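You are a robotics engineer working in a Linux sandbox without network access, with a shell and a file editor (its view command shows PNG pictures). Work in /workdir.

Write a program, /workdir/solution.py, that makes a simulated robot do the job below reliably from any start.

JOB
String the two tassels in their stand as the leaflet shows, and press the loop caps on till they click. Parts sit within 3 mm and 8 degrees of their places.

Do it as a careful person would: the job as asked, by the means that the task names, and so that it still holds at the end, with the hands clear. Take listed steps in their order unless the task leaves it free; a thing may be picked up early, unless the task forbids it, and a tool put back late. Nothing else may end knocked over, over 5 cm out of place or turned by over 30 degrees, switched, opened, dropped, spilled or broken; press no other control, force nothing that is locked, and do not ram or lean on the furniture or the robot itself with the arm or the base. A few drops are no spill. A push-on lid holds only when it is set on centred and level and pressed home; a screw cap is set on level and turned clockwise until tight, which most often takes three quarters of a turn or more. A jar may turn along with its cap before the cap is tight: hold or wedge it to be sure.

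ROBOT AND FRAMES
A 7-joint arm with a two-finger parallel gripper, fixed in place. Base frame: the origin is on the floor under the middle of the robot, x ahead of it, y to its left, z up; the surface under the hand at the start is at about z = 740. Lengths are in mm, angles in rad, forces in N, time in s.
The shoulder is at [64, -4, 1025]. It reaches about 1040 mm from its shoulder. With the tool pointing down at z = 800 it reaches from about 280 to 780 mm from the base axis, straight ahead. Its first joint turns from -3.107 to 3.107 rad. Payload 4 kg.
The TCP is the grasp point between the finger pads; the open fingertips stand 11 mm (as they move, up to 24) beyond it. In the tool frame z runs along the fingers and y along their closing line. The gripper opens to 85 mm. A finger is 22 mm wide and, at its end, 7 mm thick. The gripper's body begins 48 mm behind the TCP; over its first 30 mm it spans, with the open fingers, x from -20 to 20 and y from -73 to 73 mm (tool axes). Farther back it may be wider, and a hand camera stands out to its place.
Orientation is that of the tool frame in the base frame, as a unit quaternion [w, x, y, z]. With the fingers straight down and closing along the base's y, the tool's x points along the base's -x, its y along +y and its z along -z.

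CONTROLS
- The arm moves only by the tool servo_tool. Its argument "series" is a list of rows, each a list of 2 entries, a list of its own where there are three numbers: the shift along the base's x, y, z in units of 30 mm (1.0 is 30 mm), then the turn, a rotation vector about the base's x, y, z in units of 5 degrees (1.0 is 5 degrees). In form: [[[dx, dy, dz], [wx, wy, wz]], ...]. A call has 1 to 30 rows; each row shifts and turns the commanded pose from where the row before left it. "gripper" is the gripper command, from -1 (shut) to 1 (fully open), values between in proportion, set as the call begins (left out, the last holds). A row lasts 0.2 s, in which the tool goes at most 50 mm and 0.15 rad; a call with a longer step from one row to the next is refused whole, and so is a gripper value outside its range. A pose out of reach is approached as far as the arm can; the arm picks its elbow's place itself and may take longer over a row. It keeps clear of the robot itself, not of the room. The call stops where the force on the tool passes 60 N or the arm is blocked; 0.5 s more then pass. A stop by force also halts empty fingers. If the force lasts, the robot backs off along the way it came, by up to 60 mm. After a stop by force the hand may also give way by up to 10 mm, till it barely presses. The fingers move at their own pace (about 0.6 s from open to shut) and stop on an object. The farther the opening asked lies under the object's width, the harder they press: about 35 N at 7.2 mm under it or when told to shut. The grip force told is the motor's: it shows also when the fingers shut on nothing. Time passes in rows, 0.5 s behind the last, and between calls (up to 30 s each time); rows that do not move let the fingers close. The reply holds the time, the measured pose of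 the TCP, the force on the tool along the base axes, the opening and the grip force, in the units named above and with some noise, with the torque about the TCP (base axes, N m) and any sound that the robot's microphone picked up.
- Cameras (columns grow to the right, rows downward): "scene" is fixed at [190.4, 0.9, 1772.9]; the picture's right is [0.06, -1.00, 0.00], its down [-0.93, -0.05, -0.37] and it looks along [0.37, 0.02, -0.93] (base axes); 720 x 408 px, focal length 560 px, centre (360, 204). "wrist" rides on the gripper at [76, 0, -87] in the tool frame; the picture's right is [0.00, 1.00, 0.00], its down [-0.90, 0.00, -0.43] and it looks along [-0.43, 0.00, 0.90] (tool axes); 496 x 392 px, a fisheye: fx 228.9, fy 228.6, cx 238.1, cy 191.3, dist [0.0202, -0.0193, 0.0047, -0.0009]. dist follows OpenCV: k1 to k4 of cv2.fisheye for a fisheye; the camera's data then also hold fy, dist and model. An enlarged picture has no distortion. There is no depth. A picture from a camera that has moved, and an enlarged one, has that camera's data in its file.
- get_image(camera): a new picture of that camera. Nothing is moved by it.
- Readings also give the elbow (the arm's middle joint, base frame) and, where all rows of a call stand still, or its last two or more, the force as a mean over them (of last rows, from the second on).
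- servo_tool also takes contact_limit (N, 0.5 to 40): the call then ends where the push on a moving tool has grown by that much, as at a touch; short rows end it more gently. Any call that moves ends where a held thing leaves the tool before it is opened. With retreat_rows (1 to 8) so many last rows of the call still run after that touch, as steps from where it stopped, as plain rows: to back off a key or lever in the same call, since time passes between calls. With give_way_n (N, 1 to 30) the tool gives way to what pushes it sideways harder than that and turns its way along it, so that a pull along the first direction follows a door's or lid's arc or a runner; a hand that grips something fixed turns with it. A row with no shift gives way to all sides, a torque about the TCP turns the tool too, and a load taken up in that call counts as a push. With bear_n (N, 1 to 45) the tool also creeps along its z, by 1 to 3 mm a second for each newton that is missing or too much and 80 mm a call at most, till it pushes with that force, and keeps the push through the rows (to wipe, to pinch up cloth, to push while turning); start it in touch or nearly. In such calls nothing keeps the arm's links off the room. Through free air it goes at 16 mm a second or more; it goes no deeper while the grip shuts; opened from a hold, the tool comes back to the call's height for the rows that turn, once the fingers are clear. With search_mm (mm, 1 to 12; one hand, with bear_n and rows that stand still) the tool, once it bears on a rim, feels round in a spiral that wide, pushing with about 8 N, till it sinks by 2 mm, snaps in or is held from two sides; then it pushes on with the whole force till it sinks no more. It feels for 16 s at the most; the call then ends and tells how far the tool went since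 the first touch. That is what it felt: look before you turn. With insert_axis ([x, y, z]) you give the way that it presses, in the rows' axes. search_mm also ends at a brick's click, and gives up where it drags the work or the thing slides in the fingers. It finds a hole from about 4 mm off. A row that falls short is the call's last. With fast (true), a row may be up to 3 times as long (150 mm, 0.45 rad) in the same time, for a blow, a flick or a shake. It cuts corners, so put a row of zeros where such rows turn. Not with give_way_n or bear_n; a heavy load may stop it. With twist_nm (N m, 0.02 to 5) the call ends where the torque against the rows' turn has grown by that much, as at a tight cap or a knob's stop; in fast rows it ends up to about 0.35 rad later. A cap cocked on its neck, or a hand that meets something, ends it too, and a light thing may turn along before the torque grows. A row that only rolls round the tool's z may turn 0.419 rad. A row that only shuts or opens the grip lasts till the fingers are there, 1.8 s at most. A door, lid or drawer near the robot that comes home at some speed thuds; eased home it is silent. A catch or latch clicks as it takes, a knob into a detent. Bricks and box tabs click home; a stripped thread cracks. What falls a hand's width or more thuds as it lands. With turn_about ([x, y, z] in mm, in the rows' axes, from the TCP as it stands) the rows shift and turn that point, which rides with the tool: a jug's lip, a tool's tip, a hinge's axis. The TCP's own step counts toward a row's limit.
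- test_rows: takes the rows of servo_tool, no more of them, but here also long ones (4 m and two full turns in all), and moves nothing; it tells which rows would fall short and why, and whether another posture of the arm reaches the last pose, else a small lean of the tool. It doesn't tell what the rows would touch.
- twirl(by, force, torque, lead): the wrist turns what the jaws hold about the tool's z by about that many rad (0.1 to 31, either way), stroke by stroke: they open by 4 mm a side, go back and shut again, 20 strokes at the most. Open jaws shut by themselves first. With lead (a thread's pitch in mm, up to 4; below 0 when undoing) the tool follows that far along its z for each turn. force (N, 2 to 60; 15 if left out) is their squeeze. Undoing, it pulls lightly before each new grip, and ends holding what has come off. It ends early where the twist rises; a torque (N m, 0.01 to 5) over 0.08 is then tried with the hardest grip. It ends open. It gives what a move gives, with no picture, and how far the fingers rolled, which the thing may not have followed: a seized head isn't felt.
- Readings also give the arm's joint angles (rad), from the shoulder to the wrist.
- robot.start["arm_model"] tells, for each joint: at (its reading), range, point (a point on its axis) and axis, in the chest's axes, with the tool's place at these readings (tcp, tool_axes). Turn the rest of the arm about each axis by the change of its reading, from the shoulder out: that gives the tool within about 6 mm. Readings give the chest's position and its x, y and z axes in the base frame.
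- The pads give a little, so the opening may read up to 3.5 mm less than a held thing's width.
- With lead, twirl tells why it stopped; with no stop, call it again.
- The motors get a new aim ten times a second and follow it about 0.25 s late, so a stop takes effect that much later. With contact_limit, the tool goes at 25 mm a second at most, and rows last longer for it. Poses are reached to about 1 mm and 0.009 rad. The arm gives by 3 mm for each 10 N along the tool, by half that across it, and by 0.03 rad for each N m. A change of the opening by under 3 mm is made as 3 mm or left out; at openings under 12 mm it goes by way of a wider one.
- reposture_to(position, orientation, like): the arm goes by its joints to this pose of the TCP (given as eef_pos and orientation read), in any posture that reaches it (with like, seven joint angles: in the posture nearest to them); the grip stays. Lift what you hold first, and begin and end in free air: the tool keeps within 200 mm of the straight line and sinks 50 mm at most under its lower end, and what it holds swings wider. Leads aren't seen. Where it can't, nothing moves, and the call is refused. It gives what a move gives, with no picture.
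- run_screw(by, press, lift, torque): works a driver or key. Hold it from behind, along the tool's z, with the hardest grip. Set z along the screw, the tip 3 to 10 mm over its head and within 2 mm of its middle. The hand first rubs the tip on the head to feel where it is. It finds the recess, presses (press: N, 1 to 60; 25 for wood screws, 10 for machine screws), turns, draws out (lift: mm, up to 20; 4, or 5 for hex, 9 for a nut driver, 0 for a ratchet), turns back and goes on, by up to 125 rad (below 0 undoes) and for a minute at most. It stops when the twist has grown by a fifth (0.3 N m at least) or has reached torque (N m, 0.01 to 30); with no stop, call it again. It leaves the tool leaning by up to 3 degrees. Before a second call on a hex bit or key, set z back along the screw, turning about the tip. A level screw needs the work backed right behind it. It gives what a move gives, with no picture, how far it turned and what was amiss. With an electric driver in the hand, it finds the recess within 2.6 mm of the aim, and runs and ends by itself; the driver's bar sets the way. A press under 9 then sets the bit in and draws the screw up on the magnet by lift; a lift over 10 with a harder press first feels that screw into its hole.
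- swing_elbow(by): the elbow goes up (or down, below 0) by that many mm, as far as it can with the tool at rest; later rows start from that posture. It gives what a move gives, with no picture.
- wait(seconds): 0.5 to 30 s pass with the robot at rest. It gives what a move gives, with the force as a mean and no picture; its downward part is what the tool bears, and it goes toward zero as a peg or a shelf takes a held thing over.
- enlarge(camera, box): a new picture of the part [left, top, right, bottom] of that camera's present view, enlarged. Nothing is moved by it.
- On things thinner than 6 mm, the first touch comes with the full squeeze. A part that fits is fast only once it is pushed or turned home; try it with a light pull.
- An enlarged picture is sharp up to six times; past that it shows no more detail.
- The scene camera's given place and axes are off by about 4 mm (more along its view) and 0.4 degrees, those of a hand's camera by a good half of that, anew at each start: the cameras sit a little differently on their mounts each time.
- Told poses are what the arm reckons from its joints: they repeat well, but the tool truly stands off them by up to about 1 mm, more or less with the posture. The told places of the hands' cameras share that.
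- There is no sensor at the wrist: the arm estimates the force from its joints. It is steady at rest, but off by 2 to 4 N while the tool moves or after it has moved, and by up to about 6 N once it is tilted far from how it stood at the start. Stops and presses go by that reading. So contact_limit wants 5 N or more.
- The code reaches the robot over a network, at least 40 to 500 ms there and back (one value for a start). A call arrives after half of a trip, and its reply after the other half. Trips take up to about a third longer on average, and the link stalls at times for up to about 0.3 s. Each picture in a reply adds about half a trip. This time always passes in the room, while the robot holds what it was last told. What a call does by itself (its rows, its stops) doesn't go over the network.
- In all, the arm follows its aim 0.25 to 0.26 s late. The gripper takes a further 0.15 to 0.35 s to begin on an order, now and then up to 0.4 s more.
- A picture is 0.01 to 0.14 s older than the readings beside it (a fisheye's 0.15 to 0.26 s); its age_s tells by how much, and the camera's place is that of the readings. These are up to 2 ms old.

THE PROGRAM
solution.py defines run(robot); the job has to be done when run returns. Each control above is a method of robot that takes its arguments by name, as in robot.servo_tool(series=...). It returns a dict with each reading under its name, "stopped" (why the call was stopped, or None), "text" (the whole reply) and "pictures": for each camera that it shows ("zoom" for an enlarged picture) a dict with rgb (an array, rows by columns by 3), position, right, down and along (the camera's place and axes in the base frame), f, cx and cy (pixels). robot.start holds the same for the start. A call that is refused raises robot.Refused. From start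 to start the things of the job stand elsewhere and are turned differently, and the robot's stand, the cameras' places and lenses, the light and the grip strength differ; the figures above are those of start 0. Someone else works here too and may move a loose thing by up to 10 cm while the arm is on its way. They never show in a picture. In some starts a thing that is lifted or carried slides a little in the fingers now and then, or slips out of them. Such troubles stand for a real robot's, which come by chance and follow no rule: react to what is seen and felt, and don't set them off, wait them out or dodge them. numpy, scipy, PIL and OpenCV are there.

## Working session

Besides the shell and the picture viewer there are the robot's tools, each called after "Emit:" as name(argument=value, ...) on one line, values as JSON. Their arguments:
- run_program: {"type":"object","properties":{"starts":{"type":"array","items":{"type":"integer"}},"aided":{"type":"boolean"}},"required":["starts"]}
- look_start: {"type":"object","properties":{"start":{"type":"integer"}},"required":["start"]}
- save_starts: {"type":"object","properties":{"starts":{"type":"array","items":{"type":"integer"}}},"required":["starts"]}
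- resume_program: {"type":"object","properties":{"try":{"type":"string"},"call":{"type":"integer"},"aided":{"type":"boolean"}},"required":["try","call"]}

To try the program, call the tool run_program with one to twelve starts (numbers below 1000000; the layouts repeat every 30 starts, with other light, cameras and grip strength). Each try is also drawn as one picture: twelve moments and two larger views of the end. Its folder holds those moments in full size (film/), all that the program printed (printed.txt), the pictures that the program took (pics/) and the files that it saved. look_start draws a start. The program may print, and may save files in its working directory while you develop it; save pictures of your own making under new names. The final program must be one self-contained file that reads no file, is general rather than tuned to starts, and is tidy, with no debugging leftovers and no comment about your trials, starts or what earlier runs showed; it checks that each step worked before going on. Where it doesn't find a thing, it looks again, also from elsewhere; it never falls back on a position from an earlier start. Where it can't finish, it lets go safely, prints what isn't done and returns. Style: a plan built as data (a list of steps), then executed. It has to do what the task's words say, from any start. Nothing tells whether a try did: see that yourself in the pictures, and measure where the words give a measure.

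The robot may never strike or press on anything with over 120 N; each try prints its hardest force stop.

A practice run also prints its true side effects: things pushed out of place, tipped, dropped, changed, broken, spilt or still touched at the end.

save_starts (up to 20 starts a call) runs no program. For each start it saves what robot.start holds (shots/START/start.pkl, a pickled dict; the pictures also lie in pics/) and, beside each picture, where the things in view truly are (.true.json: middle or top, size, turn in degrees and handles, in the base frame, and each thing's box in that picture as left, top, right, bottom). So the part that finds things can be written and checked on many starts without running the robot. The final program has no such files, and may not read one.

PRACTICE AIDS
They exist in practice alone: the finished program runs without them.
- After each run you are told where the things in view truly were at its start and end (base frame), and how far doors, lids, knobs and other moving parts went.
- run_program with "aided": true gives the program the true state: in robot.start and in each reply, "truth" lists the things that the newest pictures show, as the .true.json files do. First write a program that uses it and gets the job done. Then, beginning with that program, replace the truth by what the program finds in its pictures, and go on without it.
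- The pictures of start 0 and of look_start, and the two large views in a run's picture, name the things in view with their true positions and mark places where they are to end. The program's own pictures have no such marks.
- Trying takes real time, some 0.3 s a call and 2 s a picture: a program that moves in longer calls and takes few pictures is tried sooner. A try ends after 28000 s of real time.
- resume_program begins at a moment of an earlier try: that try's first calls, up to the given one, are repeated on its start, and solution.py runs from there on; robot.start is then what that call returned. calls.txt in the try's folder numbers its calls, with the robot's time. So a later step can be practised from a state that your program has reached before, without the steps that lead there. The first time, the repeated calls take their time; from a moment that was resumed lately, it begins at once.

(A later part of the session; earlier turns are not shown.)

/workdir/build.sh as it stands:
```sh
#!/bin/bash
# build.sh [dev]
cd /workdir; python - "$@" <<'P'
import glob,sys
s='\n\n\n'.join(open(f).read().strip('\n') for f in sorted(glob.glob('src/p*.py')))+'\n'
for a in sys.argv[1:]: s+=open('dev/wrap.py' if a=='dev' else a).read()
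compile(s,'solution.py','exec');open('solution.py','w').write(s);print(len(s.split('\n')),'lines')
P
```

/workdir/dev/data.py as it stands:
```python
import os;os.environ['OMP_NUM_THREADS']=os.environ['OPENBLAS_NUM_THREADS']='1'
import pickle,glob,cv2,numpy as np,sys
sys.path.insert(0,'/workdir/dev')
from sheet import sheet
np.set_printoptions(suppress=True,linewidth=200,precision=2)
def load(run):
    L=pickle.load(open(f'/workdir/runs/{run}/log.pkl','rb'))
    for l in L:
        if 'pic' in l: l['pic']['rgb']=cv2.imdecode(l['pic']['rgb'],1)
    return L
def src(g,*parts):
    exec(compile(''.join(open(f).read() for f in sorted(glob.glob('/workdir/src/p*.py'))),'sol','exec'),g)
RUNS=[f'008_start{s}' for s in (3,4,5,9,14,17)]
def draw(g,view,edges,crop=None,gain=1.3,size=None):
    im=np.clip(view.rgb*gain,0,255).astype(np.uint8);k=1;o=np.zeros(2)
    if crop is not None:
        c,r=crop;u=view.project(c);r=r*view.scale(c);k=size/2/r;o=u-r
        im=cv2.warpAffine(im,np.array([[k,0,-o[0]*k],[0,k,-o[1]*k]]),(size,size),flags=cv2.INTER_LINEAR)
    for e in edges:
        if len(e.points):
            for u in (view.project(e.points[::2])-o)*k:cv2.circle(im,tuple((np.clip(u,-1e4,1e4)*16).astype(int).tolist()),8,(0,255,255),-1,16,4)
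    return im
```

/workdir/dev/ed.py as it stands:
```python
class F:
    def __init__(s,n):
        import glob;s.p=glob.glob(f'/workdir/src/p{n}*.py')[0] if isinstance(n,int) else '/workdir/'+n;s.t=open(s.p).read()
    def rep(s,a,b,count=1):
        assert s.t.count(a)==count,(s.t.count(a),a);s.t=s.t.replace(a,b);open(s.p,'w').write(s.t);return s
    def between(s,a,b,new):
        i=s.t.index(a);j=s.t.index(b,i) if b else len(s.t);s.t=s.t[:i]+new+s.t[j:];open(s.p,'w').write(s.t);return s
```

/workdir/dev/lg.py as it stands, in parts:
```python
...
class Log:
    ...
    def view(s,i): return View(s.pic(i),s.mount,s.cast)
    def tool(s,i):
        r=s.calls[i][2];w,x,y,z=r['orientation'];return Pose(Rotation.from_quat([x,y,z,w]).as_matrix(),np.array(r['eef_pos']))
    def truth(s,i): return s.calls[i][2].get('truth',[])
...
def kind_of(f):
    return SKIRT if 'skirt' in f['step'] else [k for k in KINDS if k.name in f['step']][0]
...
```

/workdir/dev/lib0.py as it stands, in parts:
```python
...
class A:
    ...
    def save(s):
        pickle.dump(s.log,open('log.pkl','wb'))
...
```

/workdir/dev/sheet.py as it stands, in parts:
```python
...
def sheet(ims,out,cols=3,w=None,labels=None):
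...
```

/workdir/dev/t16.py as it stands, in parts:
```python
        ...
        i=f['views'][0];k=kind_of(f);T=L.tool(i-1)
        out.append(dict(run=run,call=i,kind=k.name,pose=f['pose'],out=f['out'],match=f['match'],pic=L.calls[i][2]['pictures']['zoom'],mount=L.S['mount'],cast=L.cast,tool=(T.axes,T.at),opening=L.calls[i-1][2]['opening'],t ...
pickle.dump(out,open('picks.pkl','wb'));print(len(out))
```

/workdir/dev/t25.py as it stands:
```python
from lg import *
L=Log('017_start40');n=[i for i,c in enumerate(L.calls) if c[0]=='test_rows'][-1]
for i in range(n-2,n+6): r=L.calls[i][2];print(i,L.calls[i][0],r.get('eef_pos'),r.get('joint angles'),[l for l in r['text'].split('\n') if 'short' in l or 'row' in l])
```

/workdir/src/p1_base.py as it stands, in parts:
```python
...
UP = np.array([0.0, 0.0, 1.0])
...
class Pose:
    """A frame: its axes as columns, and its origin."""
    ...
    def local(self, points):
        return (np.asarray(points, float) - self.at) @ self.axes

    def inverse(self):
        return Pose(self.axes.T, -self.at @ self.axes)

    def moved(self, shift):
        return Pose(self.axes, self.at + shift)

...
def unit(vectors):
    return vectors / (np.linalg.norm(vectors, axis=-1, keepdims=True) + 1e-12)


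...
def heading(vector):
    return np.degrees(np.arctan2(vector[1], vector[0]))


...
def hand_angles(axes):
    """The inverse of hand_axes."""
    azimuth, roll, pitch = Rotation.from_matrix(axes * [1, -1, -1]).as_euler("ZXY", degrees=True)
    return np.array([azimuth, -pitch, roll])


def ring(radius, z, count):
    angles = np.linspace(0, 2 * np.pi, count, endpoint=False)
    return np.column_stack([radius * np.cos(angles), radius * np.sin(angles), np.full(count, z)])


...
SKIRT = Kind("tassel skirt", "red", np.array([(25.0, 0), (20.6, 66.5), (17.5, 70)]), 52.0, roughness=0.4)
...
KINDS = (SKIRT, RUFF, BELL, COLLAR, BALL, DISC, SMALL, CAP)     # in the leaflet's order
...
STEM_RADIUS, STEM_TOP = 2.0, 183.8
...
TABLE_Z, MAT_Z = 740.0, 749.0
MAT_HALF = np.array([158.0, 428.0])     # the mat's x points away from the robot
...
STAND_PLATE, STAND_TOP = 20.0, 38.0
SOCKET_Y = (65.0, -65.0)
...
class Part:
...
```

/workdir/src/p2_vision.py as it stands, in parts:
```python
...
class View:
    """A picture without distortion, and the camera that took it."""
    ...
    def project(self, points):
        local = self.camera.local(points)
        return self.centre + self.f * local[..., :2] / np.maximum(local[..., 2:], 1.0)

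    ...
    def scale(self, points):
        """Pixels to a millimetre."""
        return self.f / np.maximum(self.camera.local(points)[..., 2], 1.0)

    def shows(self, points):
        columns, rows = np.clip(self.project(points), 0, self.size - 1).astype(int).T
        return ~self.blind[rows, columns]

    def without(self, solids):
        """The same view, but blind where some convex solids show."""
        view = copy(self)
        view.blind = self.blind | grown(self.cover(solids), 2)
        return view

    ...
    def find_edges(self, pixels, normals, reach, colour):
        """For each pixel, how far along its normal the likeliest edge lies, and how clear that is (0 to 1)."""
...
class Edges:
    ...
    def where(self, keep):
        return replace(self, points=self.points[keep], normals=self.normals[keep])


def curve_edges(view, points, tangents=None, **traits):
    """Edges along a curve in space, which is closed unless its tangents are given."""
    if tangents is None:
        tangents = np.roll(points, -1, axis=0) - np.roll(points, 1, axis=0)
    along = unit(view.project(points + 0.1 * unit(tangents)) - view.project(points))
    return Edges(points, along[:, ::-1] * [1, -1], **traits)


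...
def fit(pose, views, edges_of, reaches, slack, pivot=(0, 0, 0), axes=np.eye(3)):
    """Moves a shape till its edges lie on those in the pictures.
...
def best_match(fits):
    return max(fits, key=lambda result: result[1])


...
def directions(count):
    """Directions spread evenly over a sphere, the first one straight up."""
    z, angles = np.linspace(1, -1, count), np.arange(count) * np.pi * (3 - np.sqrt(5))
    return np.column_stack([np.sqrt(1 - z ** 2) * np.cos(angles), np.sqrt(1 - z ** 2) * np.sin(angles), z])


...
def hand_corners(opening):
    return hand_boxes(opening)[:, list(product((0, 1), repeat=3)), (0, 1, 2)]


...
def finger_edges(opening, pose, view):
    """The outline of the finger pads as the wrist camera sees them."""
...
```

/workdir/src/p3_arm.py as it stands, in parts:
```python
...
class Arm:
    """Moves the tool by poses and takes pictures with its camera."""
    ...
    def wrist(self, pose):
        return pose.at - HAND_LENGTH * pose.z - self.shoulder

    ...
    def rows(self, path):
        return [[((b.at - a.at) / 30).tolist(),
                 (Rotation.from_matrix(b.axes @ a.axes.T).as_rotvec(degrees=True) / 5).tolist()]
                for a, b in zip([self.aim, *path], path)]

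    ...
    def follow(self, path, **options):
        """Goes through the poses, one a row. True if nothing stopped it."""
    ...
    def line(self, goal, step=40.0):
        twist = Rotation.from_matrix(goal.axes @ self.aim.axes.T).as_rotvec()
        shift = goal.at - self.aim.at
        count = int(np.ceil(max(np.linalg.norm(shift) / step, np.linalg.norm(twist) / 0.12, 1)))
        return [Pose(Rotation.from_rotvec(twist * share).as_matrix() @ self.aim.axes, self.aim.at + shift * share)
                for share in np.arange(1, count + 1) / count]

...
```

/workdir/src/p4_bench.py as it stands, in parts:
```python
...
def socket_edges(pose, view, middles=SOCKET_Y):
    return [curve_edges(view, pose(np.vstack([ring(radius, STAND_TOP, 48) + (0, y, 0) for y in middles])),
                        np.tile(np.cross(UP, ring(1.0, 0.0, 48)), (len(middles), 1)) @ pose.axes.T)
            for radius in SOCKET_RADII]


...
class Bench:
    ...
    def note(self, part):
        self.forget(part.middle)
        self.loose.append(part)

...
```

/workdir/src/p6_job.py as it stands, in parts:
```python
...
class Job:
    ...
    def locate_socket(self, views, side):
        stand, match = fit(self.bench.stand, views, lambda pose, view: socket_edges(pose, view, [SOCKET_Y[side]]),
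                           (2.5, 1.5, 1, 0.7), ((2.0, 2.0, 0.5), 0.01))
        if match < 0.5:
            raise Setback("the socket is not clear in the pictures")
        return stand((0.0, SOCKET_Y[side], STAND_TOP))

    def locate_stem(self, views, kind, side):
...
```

```bash
cd /workdir/dev && grep -n -A14 'STEP string the left bell' ../runs/017_start40/trace.txt | cut -c1-220; python - <<'E'
from lg import *
L=Log('017_start40')
for i in range(258,284):
    n,k,r=L.calls[i]
    if isinstance(r,str):print(i,n,r);continue
    print(i,n,len(k.get('series',[])),r.get('eef_pos'),r.get('joint angles'),r.get('elbow'),hand_angles(L.tool(i).axes) if 'eef_pos' in r else r['text'][:150].replace('\n',' '))
print(L.calls[277][2]['text'][:700])
print(L.calls[279][2]['text'][:700])
E
```

```text
50:255 STEP string the left bell mould t 360.5 13
51-264   measure [-174.5  295.2   10.1] tilt 16 err [-0.8 -1.   0.1] tilt 16 yaw -49.0 m 0.81
52-264   grasp phi 38.0 spot [-7.5 -0.  -4.5] hand [-29.4  51.5   7.7] t 0.2 m 0.0
53-276   pick open 42.0 shift [0.9 0.9 0. ] m 0.95
54-276   low_way n 31 z [823, 913, 967, 967, 967, 967, 985] t 0.0 m 0.0
55-278   FAIL line_up a move was cut short (None) [0.81, 0.95]
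56-296 STEP take the hand clear t 422.9 12
258 enlarge 0 None None None 5.27 times; it has an f, cx and cy of its own
259 servo_tool 3 [403.0, 108.2, 1014.9] [-0.01, 0.061, -0.305, 1.92, -0.007, 1.0, 0.147] [84.0, -6.1, 1444.9] [25.03  9.41  0.03]
260 wait 0 [403.0, 108.1, 1014.8] [-0.01, 0.061, -0.305, 1.92, -0.007, 1.0, 0.147] [84.0, -6.1, 1444.9] [25.03  9.41  0.03]
261 enlarge 0 None None None 5.29 times; it has an f, cx and cy of its own
262 wait 0 [403.0, 108.1, 1014.9] [-0.01, 0.061, -0.305, 1.92, -0.007, 1.0, 0.147] [84.0, -6.1, 1444.9] [25.03  9.41  0.03]
263 enlarge 0 None None None 1.59 times; it has an f, cx and cy of its own
264 servo_tool 2 [403.4, 106.6, 1014.9] [-0.014, 0.061, -0.304, 1.92, -0.009, 1.0, 0.152] [84.0, -6.1, 1444.9] [25.03  9.41  0.03]
265 servo_tool 1 [403.0, 106.9, 1018.6] [-0.014, 0.056, -0.304, 1.913, -0.009, 1.012, 0.154] [81.9, -5.9, 1445.1] [25.03  9.41  0.03]
266 test_rows 16 None None None every row is in reach
267 servo_tool 14 [421.7, 175.4, 1019.2] [1.077, 0.206, -0.023, 2.168, 1.114, 1.07, -2.407] [105.1, 72.9, 1437.1] [-29.37  51.36   7.97]
268 servo_tool 9 [421.5, 175.1, 818.7] [1.831, 1.121, 1.098, 2.36, 1.358, -0.026, -3.082] [-29.8, 371.0, 1203.0] [-29.52  51.36   7.91]
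269 wait 0 [421.5, 175.4, 818.7] [1.829, 1.117, 1.096, 2.36, 1.358, -0.023, -3.081] [-28.9, 370.1, 1203.9] [-29.52  51.36   7.91]
270 enlarge 0 None None None 4.69 times; it has an f, cx and cy of its own
271 servo_tool 1 [422.0, 176.1, 818.4] [1.824, 1.11, 1.084, 2.356, 1.36, -0.01, -3.081] [-26.1, 369.1, 1206.9] [-29.54  51.26   7.89]
272 servo_tool 11 [425.9, 181.4, 768.4] [1.806, 1.281, 1.031, 2.314, 0.852, -0.093, -2.707] [-27.1, 395.0, 1140.0] [-29.56  51.38   7.81]
273 servo_tool 1 [425.8, 181.7, 768.5] [1.808, 1.279, 1.033, 2.314, 0.853, -0.094, -2.709] [-27.3, 395.0, 1141.0] [-29.54  51.26   7.89]
274 servo_tool 2 [425.8, 181.7, 768.6] [1.808, 1.279, 1.033, 2.314, 0.853, -0.094, -2.707] [-27.3, 395.0, 1141.0] [-29.54  51.26   7.89]
275 servo_tool 6 [422.5, 175.2, 818.3] [1.824, 1.115, 1.084, 2.358, 0.895, -0.01, -2.62] [-27.0, 370.0, 1205.2] [-29.44  51.65   7.83]
276 test_rows 20 None None None every row is in reach
277 servo_tool 30 [432.7, 154.0, 938.3] [1.932, 0.679, 1.391, 2.435, 1.11, 0.073, -2.29] [-25.0, 254.9, 1348.1] [-20.82  50.17   6.75]
278 wait 0 [432.7, 153.9, 938.2] [1.932, 0.679, 1.391, 2.435, 1.11, 0.072, -2.292] [-25.0, 255.9, 1348.2] [-20.82  50.17   6.75]
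279 servo_tool 6 [432.7, 154.0, 939.0] [1.934, 0.672, 1.391, 2.435, 1.11, 0.079, -2.288] [-24.8, 253.2, 1350.0] [-20.82  50.17   6.75]
280 wait 0 [432.7, 153.8, 939.0] [1.934, 0.674, 1.391, 2.435, 1.11, 0.079, -2.288] [-24.9, 254.0, 1349.9] [-20.82  50.17   6.75]
281 servo_tool 6 [432.7, 153.8, 939.0] [1.934, 0.674, 1.391, 2.435, 1.11, 0.079, -2.288] [-24.9, 254.0, 1349.9] [-20.82  50.17   6.75]
282 wait 0 [432.7, 153.8, 939.0] [1.934, 0.674, 1.391, 2.435, 1.11, 0.079, -2.288] [-24.9, 254.0, 1349.9] [-20.82  50.17   6.75]
283 servo_tool 6 [432.7, 153.8, 939.0] [1.934, 0.674, 1.391, 2.435, 1.11, 0.079, -2.288] [-24.9, 254.0, 1349.9] [-20.82  50.17   6.75]
clock: 397.4
eef_pos: [432.7, 154.0, 938.3]
orientation: [0.024, 0.885, -0.188, 0.426]
wrist_force: [0.3, -2.7, -1.5]
moment: [0.13, -0.21, 0.03]
opening: 42.0
grasp_force: 38.2
joint angles: [1.932, 0.679, 1.391, 2.435, 1.11, 0.073, -2.29]
elbow: [-25.0, 254.9, 1348.1]
out of reach, approached as far as the arm can: row 9 (row 9: the arm would meet the robot's body; short by 12.0 mm and 0.035 rad)
joints allow a turn about the tool's z of: [2.443, -1.222]
chest position: [0.0, 0.2, 1024.8]
chest axes: [[1.0, 0.0, 0.0], [0.0, 1.0, 0.0], [0.0, 0.0, 1.0]]
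clock: 400.3
eef_pos: [432.7, 154.0, 939.0]
orientation: [0.024, 0.885, -0.188, 0.426]
wrist_force: [-0.1, -2.0, -0.9]
moment: [0.12, -0.16, -0.07]
opening: 42.0
grasp_force: 37.8
joint angles: [1.934, 0.672, 1.391, 2.435, 1.11, 0.079, -2.288]
elbow: [-24.8, 253.2, 1350.0]
out of reach, approached as far as the arm can: row 1 (row 1: the arm would meet the robot's body; short by 13.0 mm and 0.0 rad)
joints allow a turn about the tool's z of: [0.0, -1.047]
chest position: [0.0, 0.2, 1024.8]
chest axes: [[1.0, 0.0, 0.0], [0.0, 1.0, 0.0], [0.0, 0.0, 1.0]]
```

```bash
cd /workdir/dev && cat t13.py; for r in 017_start40 017_start41 017_start42 017_start43 017_start45 017_start46; do python t13.py $r | cut -c1-250; done
```

```text
from lg import *
import os
for d in sorted(glob.glob('../runs/'+sys.argv[1]+'_start*')):
    L=pickle.load(open(d+'/log.pkl','rb'))
    C=[(i,c[2]) for i,c in enumerate(L['calls']) if isinstance(c[2],dict) and 'elbow' in c[2]]
    E=np.array([c['elbow'] for i,c in C]);J=np.array([c['joint angles'] for i,c in C]);k=E[:,2].argmin()
    rp=[c for c in L['calls'] if c[0]=='reposture_to']
    print(os.path.basename(d),'min elbow',E[k],'call',C[k][0],J[k],'|q3|>1: %.2f'%(abs(J[:,2])>1).mean(),'repost',len(rp),'refused',sum(isinstance(c[2],str) for c in rp))
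print(L['start']['arm_model'])Traceback (most recent call last):
  File "/workdir/dev/t13.py", line 9, in <module>
    print(L['start']['arm_model'])
          ^
NameError: name 'L' is not defined
Traceback (most recent call last):
  File "/workdir/dev/t13.py", line 9, in <module>
    print(L['start']['arm_model'])
          ^
NameError: name 'L' is not defined
Traceback (most recent call last):
  File "/workdir/dev/t13.py", line 9, in <module>
    print(L['start']['arm_model'])
          ^
NameError: name 'L' is not defined
Traceback (most recent call last):
  File "/workdir/dev/t13.py", line 9, in <module>
    print(L['start']['arm_model'])
          ^
NameError: name 'L' is not defined
Traceback (most recent call last):
  File "/workdir/dev/t13.py", line 9, in <module>
    print(L['start']['arm_model'])
          ^
NameError: name 'L' is not defined
Traceback (most recent call last):
  File "/workdir/dev/t13.py", line 9, in <module>
    print(L['start']['arm_model'])
          ^
NameError: name 'L' is not defined
```

```bash
cd /workdir && sed -n 275,281p runs/017_start40/calls.txt | cut -c1-150; cat > dev/x1.py <<'E'

def run(robot):
    arm=Arm(robot)
    def show(t): print(t,arm.reply['eef_pos'],arm.reply['joint angles'],arm.reply['elbow'],arm.reply['clock'],[l for l in arm.reply['text'].split('\n') if 'reach' in l or 'elbow ' in l])
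    show('start')
    print(robot.test_rows(series=arm.rows(arm.line(arm.aim.moved(80*UP),15)))['text'][:400])
    for k in range(2):
        arm.note(robot.swing_elbow(by=300));show('swing')
        print(robot.test_rows(series=arm.rows(arm.line(arm.aim.moved(80*UP),15)))['text'][:400])
    arm.follow(arm.line(arm.aim.moved(80*UP),15));show('up')
E
./build.sh dev/x1.py
```

```text
275 392.3 s servo_tool
276 394.4 s servo_tool
277 394.8 s test_rows
278 397.4 s servo_tool
279 399.3 s wait
280 400.3 s servo_tool
281 402.1 s wait
1679 lines
```

Emit:
resume_program(try="017_start40", call=278, aided=true)

```text
start 40: the program crashed; ended at 398 s after 0 calls; force stops 0; side effects: tassel bell0 is still touched; picture: runs/018_start40/film.png
truly, at the start (base frame, mm): tassel skirt middle [696.0, 296.0, 841.0], turned -165.0 degrees; ruff middle [627.0, 126.0, 755.0], turned 13.0 degrees; bell mould middle [433.0, 179.0, 759.0], turned -49.0 degrees; collar middle [691.0, 55.0, 753.0], turned -38.0 degrees; ball mould middle [501.0, 190.0, 762.0], turned 52.0 degrees; disc bead middle [301.0, -16.0, 744.0], turned 165.0 degrees; small bead middle [716.0, 4.0, 757.0], turned 55.0 degrees; tassel skirt middle [613.0, -462.0, 841.0], turned 87.0 degrees; ruff middle [705.0, -148.0, 755.0], turned -46.0 degrees; bell mould middle [298.0, -322.0, 755.0], turned 41.0 degrees; collar middle [415.0, -260.0, 744.0], turned -85.0 degrees; ball mould middle [535.0, -249.0, 762.0], turned -172.0 degrees; disc bead middle [722.0, -413.0, 753.0], turned 4.0 degrees; small bead middle [467.0, -296.0, 757.0], turned -59.0 degrees; loop cap middle [669.0, 222.0, 757.0], turned -91.0 degrees; loop cap middle [498.0, -366.0, 757.0], turned -133.0 degrees
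truly, at the end (base frame, mm): tassel skirt middle [523.0, -50.0, 861.0], turned 111.0 degrees; ruff middle [524.0, -50.0, 847.0], turned 22.0 degrees; bell mould middle [439.0, 152.0, 929.0], turned -40.0 degrees; collar middle [691.0, 55.0, 753.0], turned -38.0 degrees; ball mould middle [501.0, 190.0, 762.0], turned 52.0 degrees; disc bead middle [301.0, -16.0, 744.0], turned 165.0 degrees; small bead middle [716.0, 4.0, 757.0], turned 55.0 degrees; tassel skirt middle [523.0, -181.0, 861.0], turned 157.0 degrees; ruff middle [523.0, -180.0, 847.0], turned -136.0 degrees; bell mould middle [298.0, -322.0, 755.0], turned 41.0 degrees; collar middle [415.0, -260.0, 744.0], turned -85.0 degrees; ball mould middle [535.0, -249.0, 762.0], turned -172.0 degrees; disc bead middle [722.0, -413.0, 753.0], turned 4.0 degrees; small bead middle [467.0, -296.0, 757.0], turned -59.0 degrees; loop cap middle [669.0, 222.0, 757.0], turned -91.0 degrees; loop cap middle [498.0, -366.0, 757.0], turned -133.0 degrees
Traceback (most recent call last):
  File "solution.py", line 1671, in run
    arm=Arm(robot)
  File "solution.py", line 694, in __init__
    self.lens = robot.start["pictures"]["wrist"]
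                ~~~~~~~~~~~~~~~~~~~~~~~^^^^^^^^^
KeyError: 'wrist'
```

```bash
cd /workdir && sed -i 's/^    arm=Arm(robot)/    robot.start["pictures"]["wrist"]=None;arm=Arm(robot)/' dev/x1.py && ./build.sh dev/x1.py
```

```text
1679 lines
```

Emit:
resume_program(try="017_start40", call=278, aided=true)

```text
start 40: the program ran to its end; ended at 403 s after 6 calls; force stops 0; side effects: tassel bell0 is still touched; picture: runs/019_start40/film.png
truly, at the start (base frame, mm): tassel skirt middle [696.0, 296.0, 841.0], turned -165.0 degrees; ruff middle [627.0, 126.0, 755.0], turned 13.0 degrees; bell mould middle [433.0, 179.0, 759.0], turned -49.0 degrees; collar middle [691.0, 55.0, 753.0], turned -38.0 degrees; ball mould middle [501.0, 190.0, 762.0], turned 52.0 degrees; disc bead middle [301.0, -16.0, 744.0], turned 165.0 degrees; small bead middle [716.0, 4.0, 757.0], turned 55.0 degrees; tassel skirt middle [613.0, -462.0, 841.0], turned 87.0 degrees; ruff middle [705.0, -148.0, 755.0], turned -46.0 degrees; bell mould middle [298.0, -322.0, 755.0], turned 41.0 degrees; collar middle [415.0, -260.0, 744.0], turned -85.0 degrees; ball mould middle [535.0, -249.0, 762.0], turned -172.0 degrees; disc bead middle [722.0, -413.0, 753.0], turned 4.0 degrees; small bead middle [467.0, -296.0, 757.0], turned -59.0 degrees; loop cap middle [669.0, 222.0, 757.0], turned -91.0 degrees; loop cap middle [498.0, -366.0, 757.0], turned -133.0 degrees
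truly, at the end (base frame, mm): tassel skirt middle [523.0, -50.0, 861.0], turned 111.0 degrees; ruff middle [524.0, -50.0, 847.0], turned 22.0 degrees; bell mould middle [439.0, 152.0, 929.0], turned -40.0 degrees; collar middle [691.0, 55.0, 753.0], turned -38.0 degrees; ball mould middle [501.0, 190.0, 762.0], turned 52.0 degrees; disc bead middle [301.0, -16.0, 744.0], turned 165.0 degrees; small bead middle [716.0, 4.0, 757.0], turned 55.0 degrees; tassel skirt middle [523.0, -181.0, 861.0], turned 157.0 degrees; ruff middle [523.0, -180.0, 847.0], turned -136.0 degrees; bell mould middle [298.0, -322.0, 755.0], turned 41.0 degrees; collar middle [415.0, -260.0, 744.0], turned -85.0 degrees; ball mould middle [535.0, -249.0, 762.0], turned -172.0 degrees; disc bead middle [722.0, -413.0, 753.0], turned 4.0 degrees; small bead middle [467.0, -296.0, 757.0], turned -59.0 degrees; loop cap middle [669.0, 222.0, 757.0], turned -91.0 degrees; loop cap middle [498.0, -366.0, 757.0], turned -133.0 degrees
start [433.0, 153.9, 938.2] [1.932, 0.679, 1.391, 2.435, 1.11, 0.073, -2.29] [-25.1, 254.9, 1347.9] 397.4 ["out of reach, approached as far as the arm can: row 9 (row 9: the arm would meet the robot's body; short by 12.0 mm and 0.035 rad)"]
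would fall short: row 1, 2, 3, 4, 5, 6 (row 1: the arm would meet the robot's body; short by 12.0 mm and 0.0 rad; another posture of the arm reaches the last pose)
swing [433.1, 153.9, 938.5] [1.838, 0.529, 1.168, 2.433, 1.473, 0.281, -2.663] [12.0, 211.9, 1385.1] 399.7 ['out of reach, approached as far as the arm can: row 1']
would fall short: row 1, 2, 3, 4, 5, 6 (row 1: the arm would meet the robot's body; short by 13.0 mm and 0.0 rad; another posture of the arm reaches the last pose)
swing [433.0, 153.8, 938.5] [1.84, 0.529, 1.169, 2.433, 1.471, 0.281, -2.663] [11.0, 212.1, 1385.1] 401.1 ['out of reach, approached as far as the arm can: row 1']
would fall short: row 1, 2, 3, 4, 5, 6 (row 1: the arm would meet the robot's body; short by 13.0 mm and 0.0 rad; another posture of the arm reaches the last pose)
up [433.0, 153.8, 938.5] [1.84, 0.529, 1.169, 2.433, 1.471, 0.281, -2.663] [11.0, 212.1, 1385.1] 402.4 ["out of reach, approached as far as the arm can: row 1 (row 1: the arm would meet the robot's body; short by 13.0 mm and 0.0 rad)"]
```

```bash
cd /workdir && ls runs/019_start40 runs/019_start40/film
```

```text
runs/019_start40:
calls.txt
film
film.png
printed.txt
solution.py

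runs/019_start40/film:
00_395s.png
01_395s.png
02_395s.png
03_395s.png
04_395s.png
05_395s.png
06_403s.png
07_403s.png
08_403s.png
09_403s.png
10_403s.png
11_403s.png
```

View /workdir/runs/019_start40/film.png

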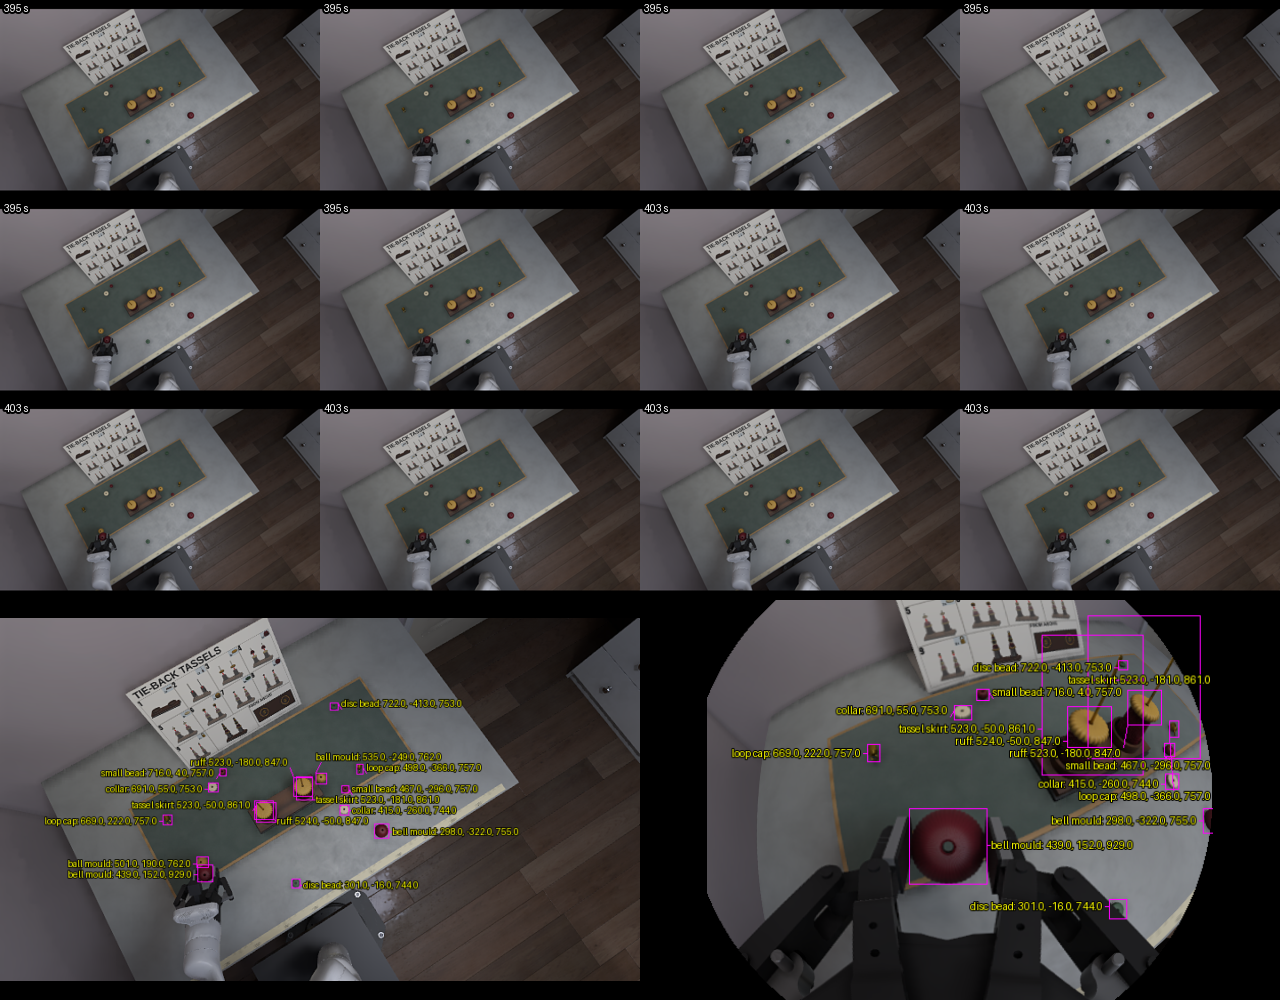

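```bash
cd /workdir && cat > dev/x1.py <<'E'

def run(robot):
    robot.start["pictures"]["wrist"]=None;arm=Arm(robot);np.set_printoptions(precision=1,suppress=True)
    def show(t): print(t,arm.reply['eef_pos'],arm.reply['joint angles'],arm.wrist(arm.pose),np.linalg.norm(arm.wrist(arm.pose)).round(),[l[50:] for l in arm.reply['text'].split('\n') if 'reach' in l or 'elbow ' in l])
    show('start');print(arm.shoulder)
    for d in [*np.eye(3),*-np.eye(3),unit(arm.wrist(arm.pose)*[1,1,0])]:
        print(d,robot.test_rows(series=arm.rows(arm.line(arm.aim.moved(30*d),5)))['text'][17:130])
    out=unit(arm.wrist(arm.pose)*[1,1,0])
    for k in range(4):
        arm.follow(arm.line(arm.aim.moved(15*out),15));show('out')
        arm.follow(arm.line(arm.aim.moved(40*UP),5));show('up');arm.aim=arm.pose
E
./build.sh dev/x1.py; cd dev; cat > t18.py <<'E'
from lg import *
class R: pass
rows=[]
for d in sorted(glob.glob('../runs/01[47]_start*')):
    L=pickle.load(open(d+'/log.pkl','rb'));r=R();r.start=L['start'];arm=Arm(r)
    for i,c in enumerate(L['calls']):
        if isinstance(c[2],dict) and 'elbow' in c[2]:
            arm.note(c[2]);w=arm.wrist(arm.pose);rows.append([np.hypot(*w[:2]),w[2],heading(w),c[2]['joint angles'][3],c[2]['joint angles'][2]])
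            if 'out of reach' in c[2]['text'] and '017_start40' not in d: print(d[8:],i,np.array(rows[-1]),[l[44:] for l in c[2]['text'].split('\n') if 'reach' in l])
        if isinstance(c[2],dict) and c[0]=='test_rows' and 'body' in c[2]['text']: print(d[8:],i,c[2]['text'][:160])
A=np.array(rows);np.save('wr.npy',A)
for z in range(-150,350,50):
    B=A[(A[:,1]>z)&(A[:,1]<z+50)]
    if len(B): print(z,len(B),B[B[:,0].argmin()])
E
timeout 500 python t18.py
```

```text
1680 lines
-150 12 [ 360.65 -118.29   48.55    2.1     0.4 ]
-100 135 [298.58 -54.25  52.84   2.33  -0.32]
-50 1489 [281.67 -36.42  25.75   2.4   -0.16]
0 2441 [280.97  10.6   25.72   2.4   -0.18]
50 748 [280.96  96.59  20.01   2.34  -0.85]
100 383 [231.63 146.64  -0.13   2.44   0.43]
150 1249 [223.82 194.22  -1.88   2.33  -1.49]
200 3362 [219.56 235.54  13.43   2.29   0.33]
250 6321 [248.14 256.69  -1.08   2.19   0.76]
300 139 [286.6  301.99 -37.98   1.99   0.81]
```

Emit:
resume_program(try="017_start40", call=278, aided=true)

```text
start 40: the program ran to its end; ended at 415 s after 15 calls; force stops 0; side effects: tassel bell0 is still touched; picture: runs/020_start40/film.png
truly, at the start (base frame, mm): tassel skirt middle [696.0, 296.0, 841.0], turned -165.0 degrees; ruff middle [627.0, 126.0, 755.0], turned 13.0 degrees; bell mould middle [433.0, 179.0, 759.0], turned -49.0 degrees; collar middle [691.0, 55.0, 753.0], turned -38.0 degrees; ball mould middle [501.0, 190.0, 762.0], turned 52.0 degrees; disc bead middle [301.0, -16.0, 744.0], turned 165.0 degrees; small bead middle [716.0, 4.0, 757.0], turned 55.0 degrees; tassel skirt middle [613.0, -462.0, 841.0], turned 87.0 degrees; ruff middle [705.0, -148.0, 755.0], turned -46.0 degrees; bell mould middle [298.0, -322.0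, 755.0], turned 41.0 degrees; collar middle [415.0, -260.0, 744.0], turned -85.0 degrees; ball mould middle [535.0, -249.0, 762.0], turned -172.0 degrees; disc bead middle [722.0, -413.0, 753.0], turned 4.0 degrees; small bead middle [467.0, -296.0, 757.0], turned -59.0 degrees; loop cap middle [669.0, 222.0, 757.0], turned -91.0 degrees; loop cap middle [498.0, -366.0, 757.0], turned -133.0 degrees
truly, at the end (base frame, mm): tassel skirt middle [523.0, -50.0, 861.0], turned 111.0 degrees; ruff middle [524.0, -50.0, 847.0], turned 22.0 degrees; bell mould middle [473.0, 202.0, 1089.0], turned -40.0 degrees; collar middle [691.0, 55.0, 753.0], turned -38.0 degrees; ball mould middle [501.0, 190.0, 762.0], turned 52.0 degrees; disc bead middle [301.0, -16.0, 744.0], turned 165.0 degrees; small bead middle [716.0, 4.0, 757.0], turned 55.0 degrees; tassel skirt middle [523.0, -181.0, 861.0], turned 157.0 degrees; ruff middle [523.0, -180.0, 847.0], turned -136.0 degrees; bell mould middle [298.0, -322.0, 755.0], turned 41.0 degrees; collar middle [415.0, -260.0, 744.0], turned -85.0 degrees; ball mould middle [535.0, -249.0, 762.0], turned -172.0 degrees; disc bead middle [722.0, -413.0, 753.0], turned 4.0 degrees; small bead middle [467.0, -296.0, 757.0], turned -59.0 degrees; loop cap middle [669.0, 222.0, 757.0], turned -91.0 degrees; loop cap middle [498.0, -366.0, 757.0], turned -133.0 degrees
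start [433.0, 153.9, 938.2] [1.932, 0.679, 1.391, 2.435, 1.11, 0.073, -2.29] [142.6 216.4 110.3] 282.0 ["w 9 (row 9: the arm would meet the robot's body; short by 12.0 mm and 0.035 rad)"]
[  60.     0.2 1024.8]
[1. 0. 0.] each
[0. 1. 0.] each
[0. 0. 1.]  row 1, 2, 3, 4, 5, 6 (row 1: the arm would meet the robot's body; short by 4.0 mm and 0.0 rad; another posture o
[-1. -0. -0.]  row 1, 2, 3, 4, 5, 6 (row 1: the arm would meet the robot's body; short by 4.0 mm and 0.0 rad; another posture o
[-0. -1. -0.] each
[-0. -0. -1.] each
[0.6 0.8 0. ] each
out [440.9, 166.1, 938.1] [1.895, 0.653, 1.323, 2.393, 1.084, 0.119, -2.281] [151.5 226.8 111.9] 295.0 []
up [440.8, 165.7, 978.6] [1.747, 0.302, 0.946, 2.334, 1.246, 0.562, -2.37] [150.9 226.9 151.7] 312.0 []
out [449.9, 178.0, 978.7] [1.714, 0.335, 0.925, 2.29, 1.201, 0.55, -2.327] [160.1 239.7 151.8] 326.0 []
up [449.2, 178.7, 1018.8] [1.747, 0.201, 0.899, 2.222, 1.105, 0.71, -2.159] [159.3 239.9 191.9] 346.0 []
out [457.6, 190.7, 1018.6] [1.717, 0.243, 0.887, 2.182, 1.065, 0.689, -2.124] [168.1 252.1 192.2] 359.0 []
up [457.4, 191.2, 1058.2] [1.744, 0.14, 0.862, 2.107, 1.016, 0.831, -2.005] [167.5 252.4 231.3] 381.0 []
out [466.5, 202.9, 1058.2] [1.712, 0.185, 0.857, 2.066, 0.976, 0.806, -1.967] [177.  264.3 231.8] 394.0 []
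up [465.5, 203.7, 1098.5] [1.731, 0.105, 0.833, 1.983, 0.944, 0.937, -1.868] [175.6 264.9 271.6] 418.0 []
```

```bash
cd /workdir/dev && cat > t19.py <<'E'
from lg import *
out=[]
for run in sys.argv[1:]:
    L=Log(run);seen=set()
    for f in L.fits:
        w=[w for w in ('locate_stem','locate_socket') if w in f['st']]
        if not w or f['call'] in seen: continue
        seen.add(f['call']);k=kind_of(f);F=[g for g in L.fits if g['call']==f['call'] and w[0] in g['st']];b=max(F,key=lambda g:g['match'])
        out.append(dict(run=run,what=w[0],call=f['call'],kind=k.name,side=int('right' in f['step']),pose=f['pose'],out=b['out'],match=b['match'],pics=[L.calls[i][2]['pictures']['zoom'] for i in f['views']],mount=L.S['mount'],cast=L.cast,truth=L.truth(f['views'][0])))
pickle.dump(out,open('mouths.pkl','wb'));print(len(out))
E
timeout 500 python t19.py $(cd ../runs; ls -d 014* 017*)
python - <<'E'
from ed import F
F(2).rep('''def best_match(fits):
    return max(fits, key=lambda result: result[1])
''','''def best_match(fits):
    return max(fits, key=lambda result: result[1])


def fit_from(shifts, pose, *arguments):
    """The best of the fits that begin at some shifts from a pose."""
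    return best_match(fit(pose.moved(shift), *arguments) for shift in shifts)
''').between('''    trials = [fit(tool.moved(view.camera.axes''','''    return view.camera.inverse()''','''    shifts = np.array(list(product((0, -3, 3), (0, -3, 3), [0]))) @ view.camera.axes.T
    seen, match = fit_from(shifts, tool, [view], lambda pose, view: finger_edges(opening, pose, view),
                           (3, 2, 1, 0.5, 0.5), (6.0, 0.1), tool.local(view.camera.at))
''')
F(6).between('''        stand, match = fit(self.bench.stand, views''','''        if match < 0.5''','''        stand, match = fit_from([np.zeros(3), *4 * directions(10)], self.bench.stand, views,
                                lambda pose, view: socket_edges(pose, view, [SOCKET_Y[side]]),
                                (2.5, 1.5, 1, 0.7), (3.0, 0.01))
''').between('''        trials = [fit(skirt.moved(shift)''','''        if match < 0.5''','''        stem, match = fit_from([np.zeros(3), *ring(2.5, 0.0, 6), *ring(5.0, 0.0, 10)], skirt, views, edges,
                               (1.5, 1.5, 1, 0.6, 0.6), (3.0, 0.5), STEM_TOP * UP)
''').between('''        behind = [mat.moved(''','''        self.bench = Bench''','''        behind = [mat.axes @ (MAT_HALF[0] + 20, y, TABLE_Z - MAT_Z) for y in range(-120, 121, 20)]
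        leaflet, _ = fit_from(behind, mat, views, leaflet_edges, (20, 12, 6, 3, 1.5), level)
''')
E
cat > t20.py <<'E'
from lg import *
import time
S=pickle.load(open('mouths.pkl','rb'));rng=np.random.default_rng(1);amp=float(sys.argv[2]);R=[]
class O: pass
_f=fit_from
def fit_from(*a):
    global M;r=_f(*a);M=r[1];return r
t=time.time()
for s in [s for s in S if s['what']=='locate_'+sys.argv[1]][::int(sys.argv[3])]:
    k=[k for k in KINDS if k.name==s['kind']][0];V=[View(dict(p,rgb=cv2.imdecode(p['rgb'],1)),Pose(*s['mount']),s['cast']) for p in s['pics']]
    d=rng.uniform(-1,1,3)*amp*[.7,.7,1];p=Pose(*s['pose']).moved(d);j=O();j.bench=O();j.bench.stand=p;j.bench.tassels=[[Part(SKIRT,p)]]*2
    try:
        if sys.argv[1]=='stem': e=Job.locate_stem(j,V,k,s['side'])-Pose(*s['out'])(STEM_TOP*UP)
        else: e=Job.locate_socket(j,V,s['side'])-Pose(*s['out'])((0,SOCKET_Y[s['side']],STAND_TOP))
    except Setback: e=np.full(3,np.nan)
    R.append([*e,M,s['match'],d[2]])
    if s['run']=='017_start61' or not np.all(np.abs(e)<(.5,.5,2)): print(s['run'],s['call'],k.name,'d',d,'e',e,round(M,2),round(s['match'],2))
R=np.array(R);print(len(R),np.nanmean(R,0),np.nanstd(R,0),(time.time()-t)/len(R))
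E
(timeout 500 python t20.py socket 0 1; timeout 300 python t20.py socket 5 1) > /tmp/a.txt & timeout 500 python t20.py stem 0 3;  timeout 300 python t20.py stem 5 3; wait; cat /tmp/a.txt
```

```text
368Traceback (most recent call last):
  File "/workdir/dev/t20.py", line 16, in <module>
    R.append([*e,M,s['match'],d[2]])
                 ^
NameError: name 'M' is not defined
Traceback (most recent call last):
  File "/workdir/dev/t20.py", line 16, in <module>
    R.append([*e,M,s['match'],d[2]])
                 ^
NameError: name 'M' is not defined
Traceback (most recent call last):
  File "/workdir/dev/t20.py", line 16, in <module>
    R.append([*e,M,s['match'],d[2]])
                 ^
NameError: name 'M' is not defined
Traceback (most recent call last):
  File "/workdir/dev/t20.py", line 16, in <module>
    R.append([*e,M,s['match'],d[2]])
                 ^
NameError: name 'M' is not defined
```

```bash
cd /workdir/dev && sed -i 's/^t=time.time()/import lg;lg.fit_from=fit_from;t=time.time()/' t20.py; (timeout 250 python t20.py socket 0 1; timeout 250 python t20.py socket 5 1) > /tmp/a.txt & timeout 250 python t20.py stem 0 3;  timeout 250 python t20.py stem 5 3; wait; cat /tmp/a.txt
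```

```text
014_start0 635 disc bead d [-0.  0.  0.] e [ 0.06  0.45 -2.07] 0.79 0.58
017_start61 350 bell mould d [-0.  0.  0.] e [ 0.02 -0.09 -1.14] 0.95 0.87
017_start61 756 collar d [-0. -0.  0.] e [ 0.02 -0.   -0.3 ] 1.0 0.99
106 [ 0.01  0.01 -0.17  0.96  0.94  0.  ] [0.03 0.06 0.28 0.07 0.11 0.  ] 0.2512816955458443
014_start0 635 disc bead d [-3.31  1.77  0.38] e [ 0.05  0.45 -2.06] 0.79 0.58
017_start61 350 bell mould d [-1.56  0.35  0.57] e [ 0.02 -0.08 -0.72] 0.91 0.87
017_start61 756 collar d [-0.01 -0.53  0.76] e [ 0.02 -0.01 -0.28] 1.0 0.99
106 [ 0.01  0.01 -0.17  0.96  0.94 -0.19] [0.03 0.06 0.27 0.07 0.11 2.84] 0.24983588254676675
017_start61 79 tassel skirt d [0. 0. 0.] e [ 2.84 -1.72 -3.02] 0.6 0.53
017_start61 98 tassel skirt d [0. 0. 0.] e [-0.74 -1.98 -4.89] 0.59 0.53
017_start61 144 tassel skirt d [ 0.  0. -0.] e [ 0.37  0.5  -0.98] 0.74 0.71
017_start61 199 tassel skirt d [-0. -0. -0.] e [ 0.34  0.39 -0.67] 0.72 0.67
50 [ 0.05 -0.06 -0.17  0.68  0.67  0.  ] [0.42 0.38 0.82 0.1  0.1  0.  ] 0.13830607414245605
014_start3 176 tassel skirt d [-1.56 -2.38  4.7 ] e [-0.84 -1.89  3.09] 0.71 0.84
017_start46 71 tassel skirt d [2.57 0.92 3.1 ] e [ 4.92  2.5  -0.5 ] 0.82 0.87
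017_start61 79 tassel skirt d [3.3  1.92 2.91] e [ 3.88 -0.34  1.39] 0.66 0.53
017_start61 98 tassel skirt d [1.81 0.68 4.18] e [ 2.47 -0.35  4.42] 0.65 0.53
017_start61 144 tassel skirt d [ 1.33  0.   -4.23] e [ 0.34  0.45 -0.93] 0.74 0.71
017_start61 199 tassel skirt d [-0.08 -2.01 -3.67] e [ 0.33  0.4  -0.67] 0.72 0.67
50 [0.21 0.01 0.16 0.67 0.67 0.48] [0.94 0.46 0.8  0.09 0.1  2.51] 0.13605819702148436
```

```bash
cd /workdir/dev && cat > t21.py <<'E'
from lg import *
S=pickle.load(open('mouths.pkl','rb'));ims=[];lab=[]
for s in S:
    if s['what']=='locate_socket' and (s['run'],s['call']) in [('017_start61',79),('017_start61',98),('017_start61',144),('017_start46',71),('014_start3',176),('017_start61',199)]:
        V=[View(dict(p,rgb=cv2.imdecode(p['rgb'],1)),Pose(*s['mount']),s['cast']) for p in s['pics']]
        for v in V: ims.append(draw(0,v,socket_edges(Pose(*s['out']),v,[SOCKET_Y[s['side']]]),gain=2.2));lab.append(f"{s['run']} {s['call']}")
sheet(ims,'../a.png',4,1600,lab)
E
python t21.py
```

```text
(no output)
```

View /workdir/a.png

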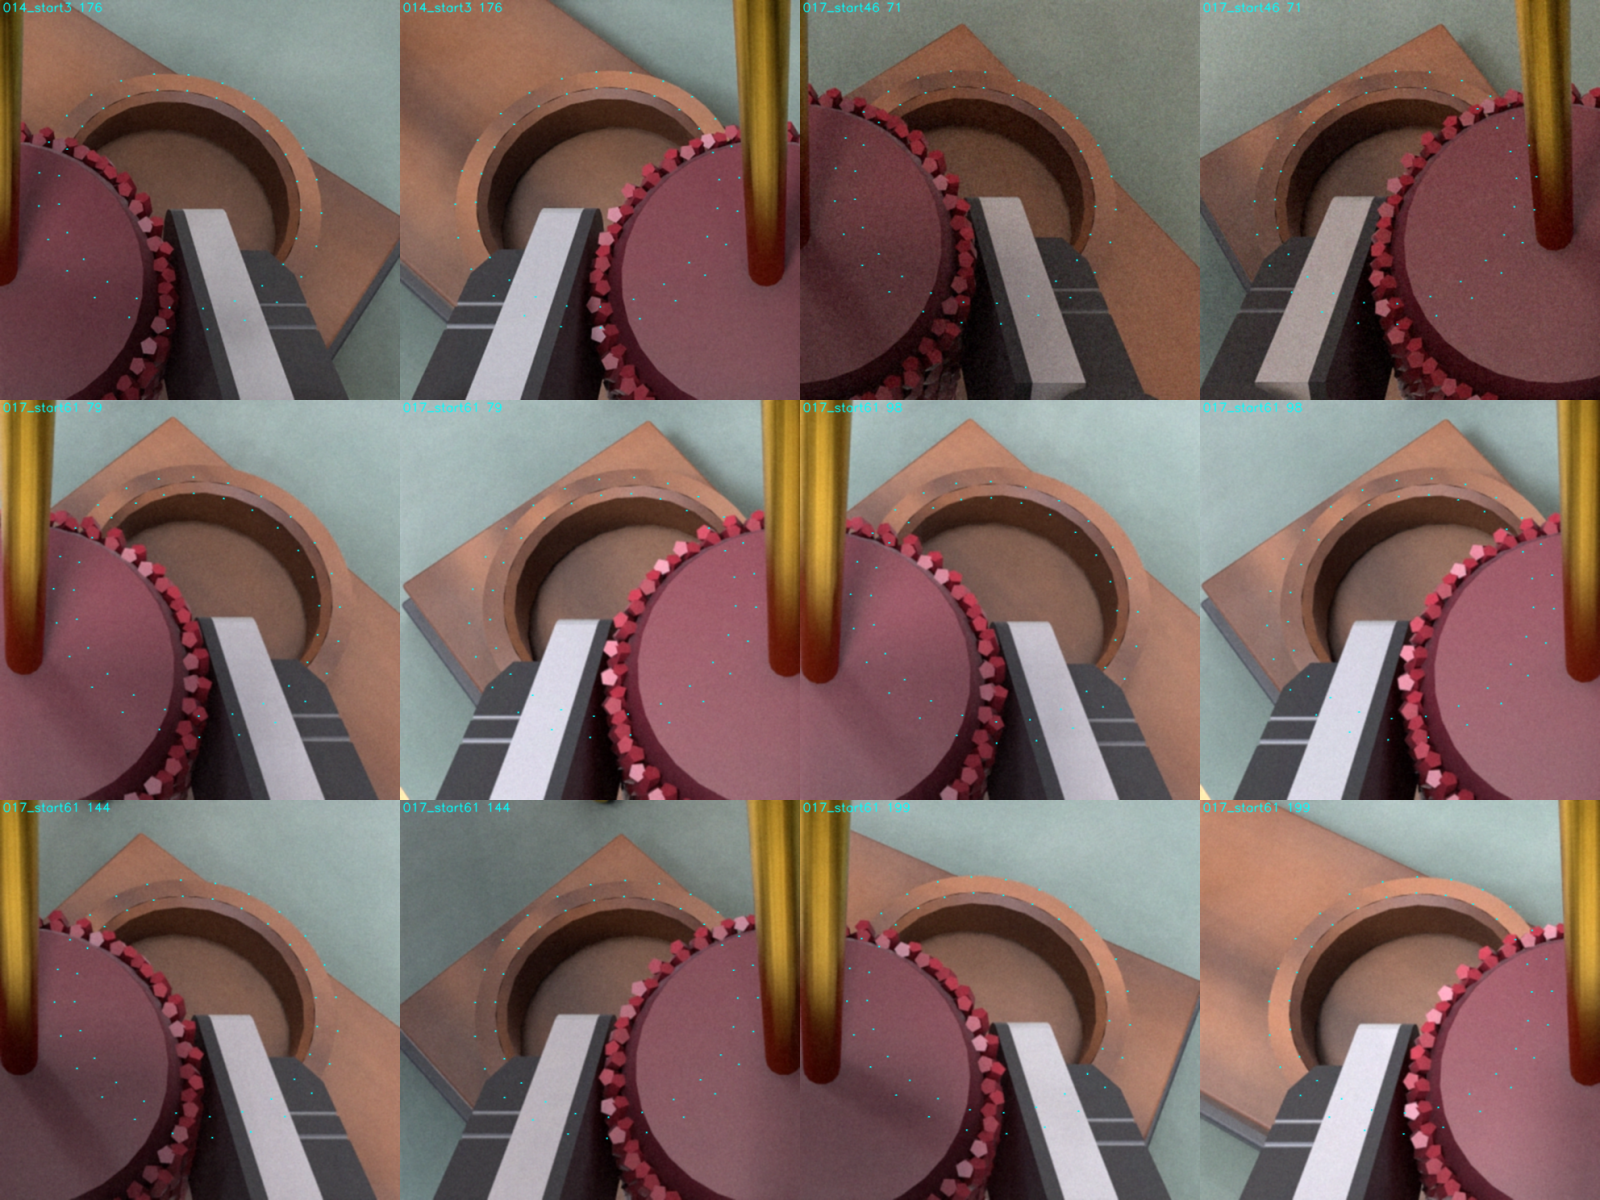

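```bash
cd /workdir/dev && python - <<'E'
from ed import F
F('dev/t19.py').rep("out.append(dict(","h=[g for g in L.fits if g['call']==f['call'] and 'find_held' in g['st']][0];grip=L.tool(f['call']-2).inverse()@Pose(*h['out'])\n        out.append(dict(hide=[list(L.tool(i-1)(hand_corners(L.calls[i-1][2]['opening'])[:7]))+Part(k,L.tool(i-1)@grip).solids for i in f['views']],")
F('dev/t20.py').rep("for p in s['pics']]","for p in s['pics']];V=[v.without(h) for v,h in zip(V,s['hide'])]")
E
timeout 500 python t19.py $(cd ../runs; ls -d 014* 017*)
cat > t22.py <<'E'
from lg import *
S=[s for s in pickle.load(open('mouths.pkl','rb')) if s['what']=='locate_socket' and s['match']>.66]
D=[([View(dict(p,rgb=cv2.imdecode(p['rgb'],1)),Pose(*s['mount']),s['cast']).without(h) for p,h in zip(s['pics'],s['hide'])],Pose(*s['out']),SOCKET_Y[s['side']]) for s in S]
D=[(V,fit(p,V,lambda p,v:socket_edges(p,v,[y]),(1,.7,.7),(2,.01))[0],y) for V,p,y in D]
for r,z in [(32.9,38),(28.2,38),(26.2,36),(26.5,36.3),(26.2,20)]:
    o=[]
    for V,p,y in D:
        for v in V:
            e=curve_edges(v,p(ring(r,z,48)+(0,y,0)));e=e.where(v.shows(e.points));of,c=v.find_edges(v.project(e.points),e.normals,1.0*np.median(v.scale(e.points)),None)
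            sg=np.sign(((v.project(e.points)-v.project(p((0,y,z))))*e.normals).sum(1));o+=list((of*sg/v.scale(e.points))[c>.5])
    print(r,z,len(o),np.percentile(o,[25,50,75]))
E
python t22.py
```

```text
368
32.9 38 1053 [0.   0.05 0.1 ]
28.2 38 1082 [-0.1  -0.05  0.05]
26.2 36 1064 [-0.28 -0.19 -0.09]
26.5 36.3 1065 [-0.67 -0.59 -0.48]
26.2 20 831 [-0.05  0.11  0.26]
```

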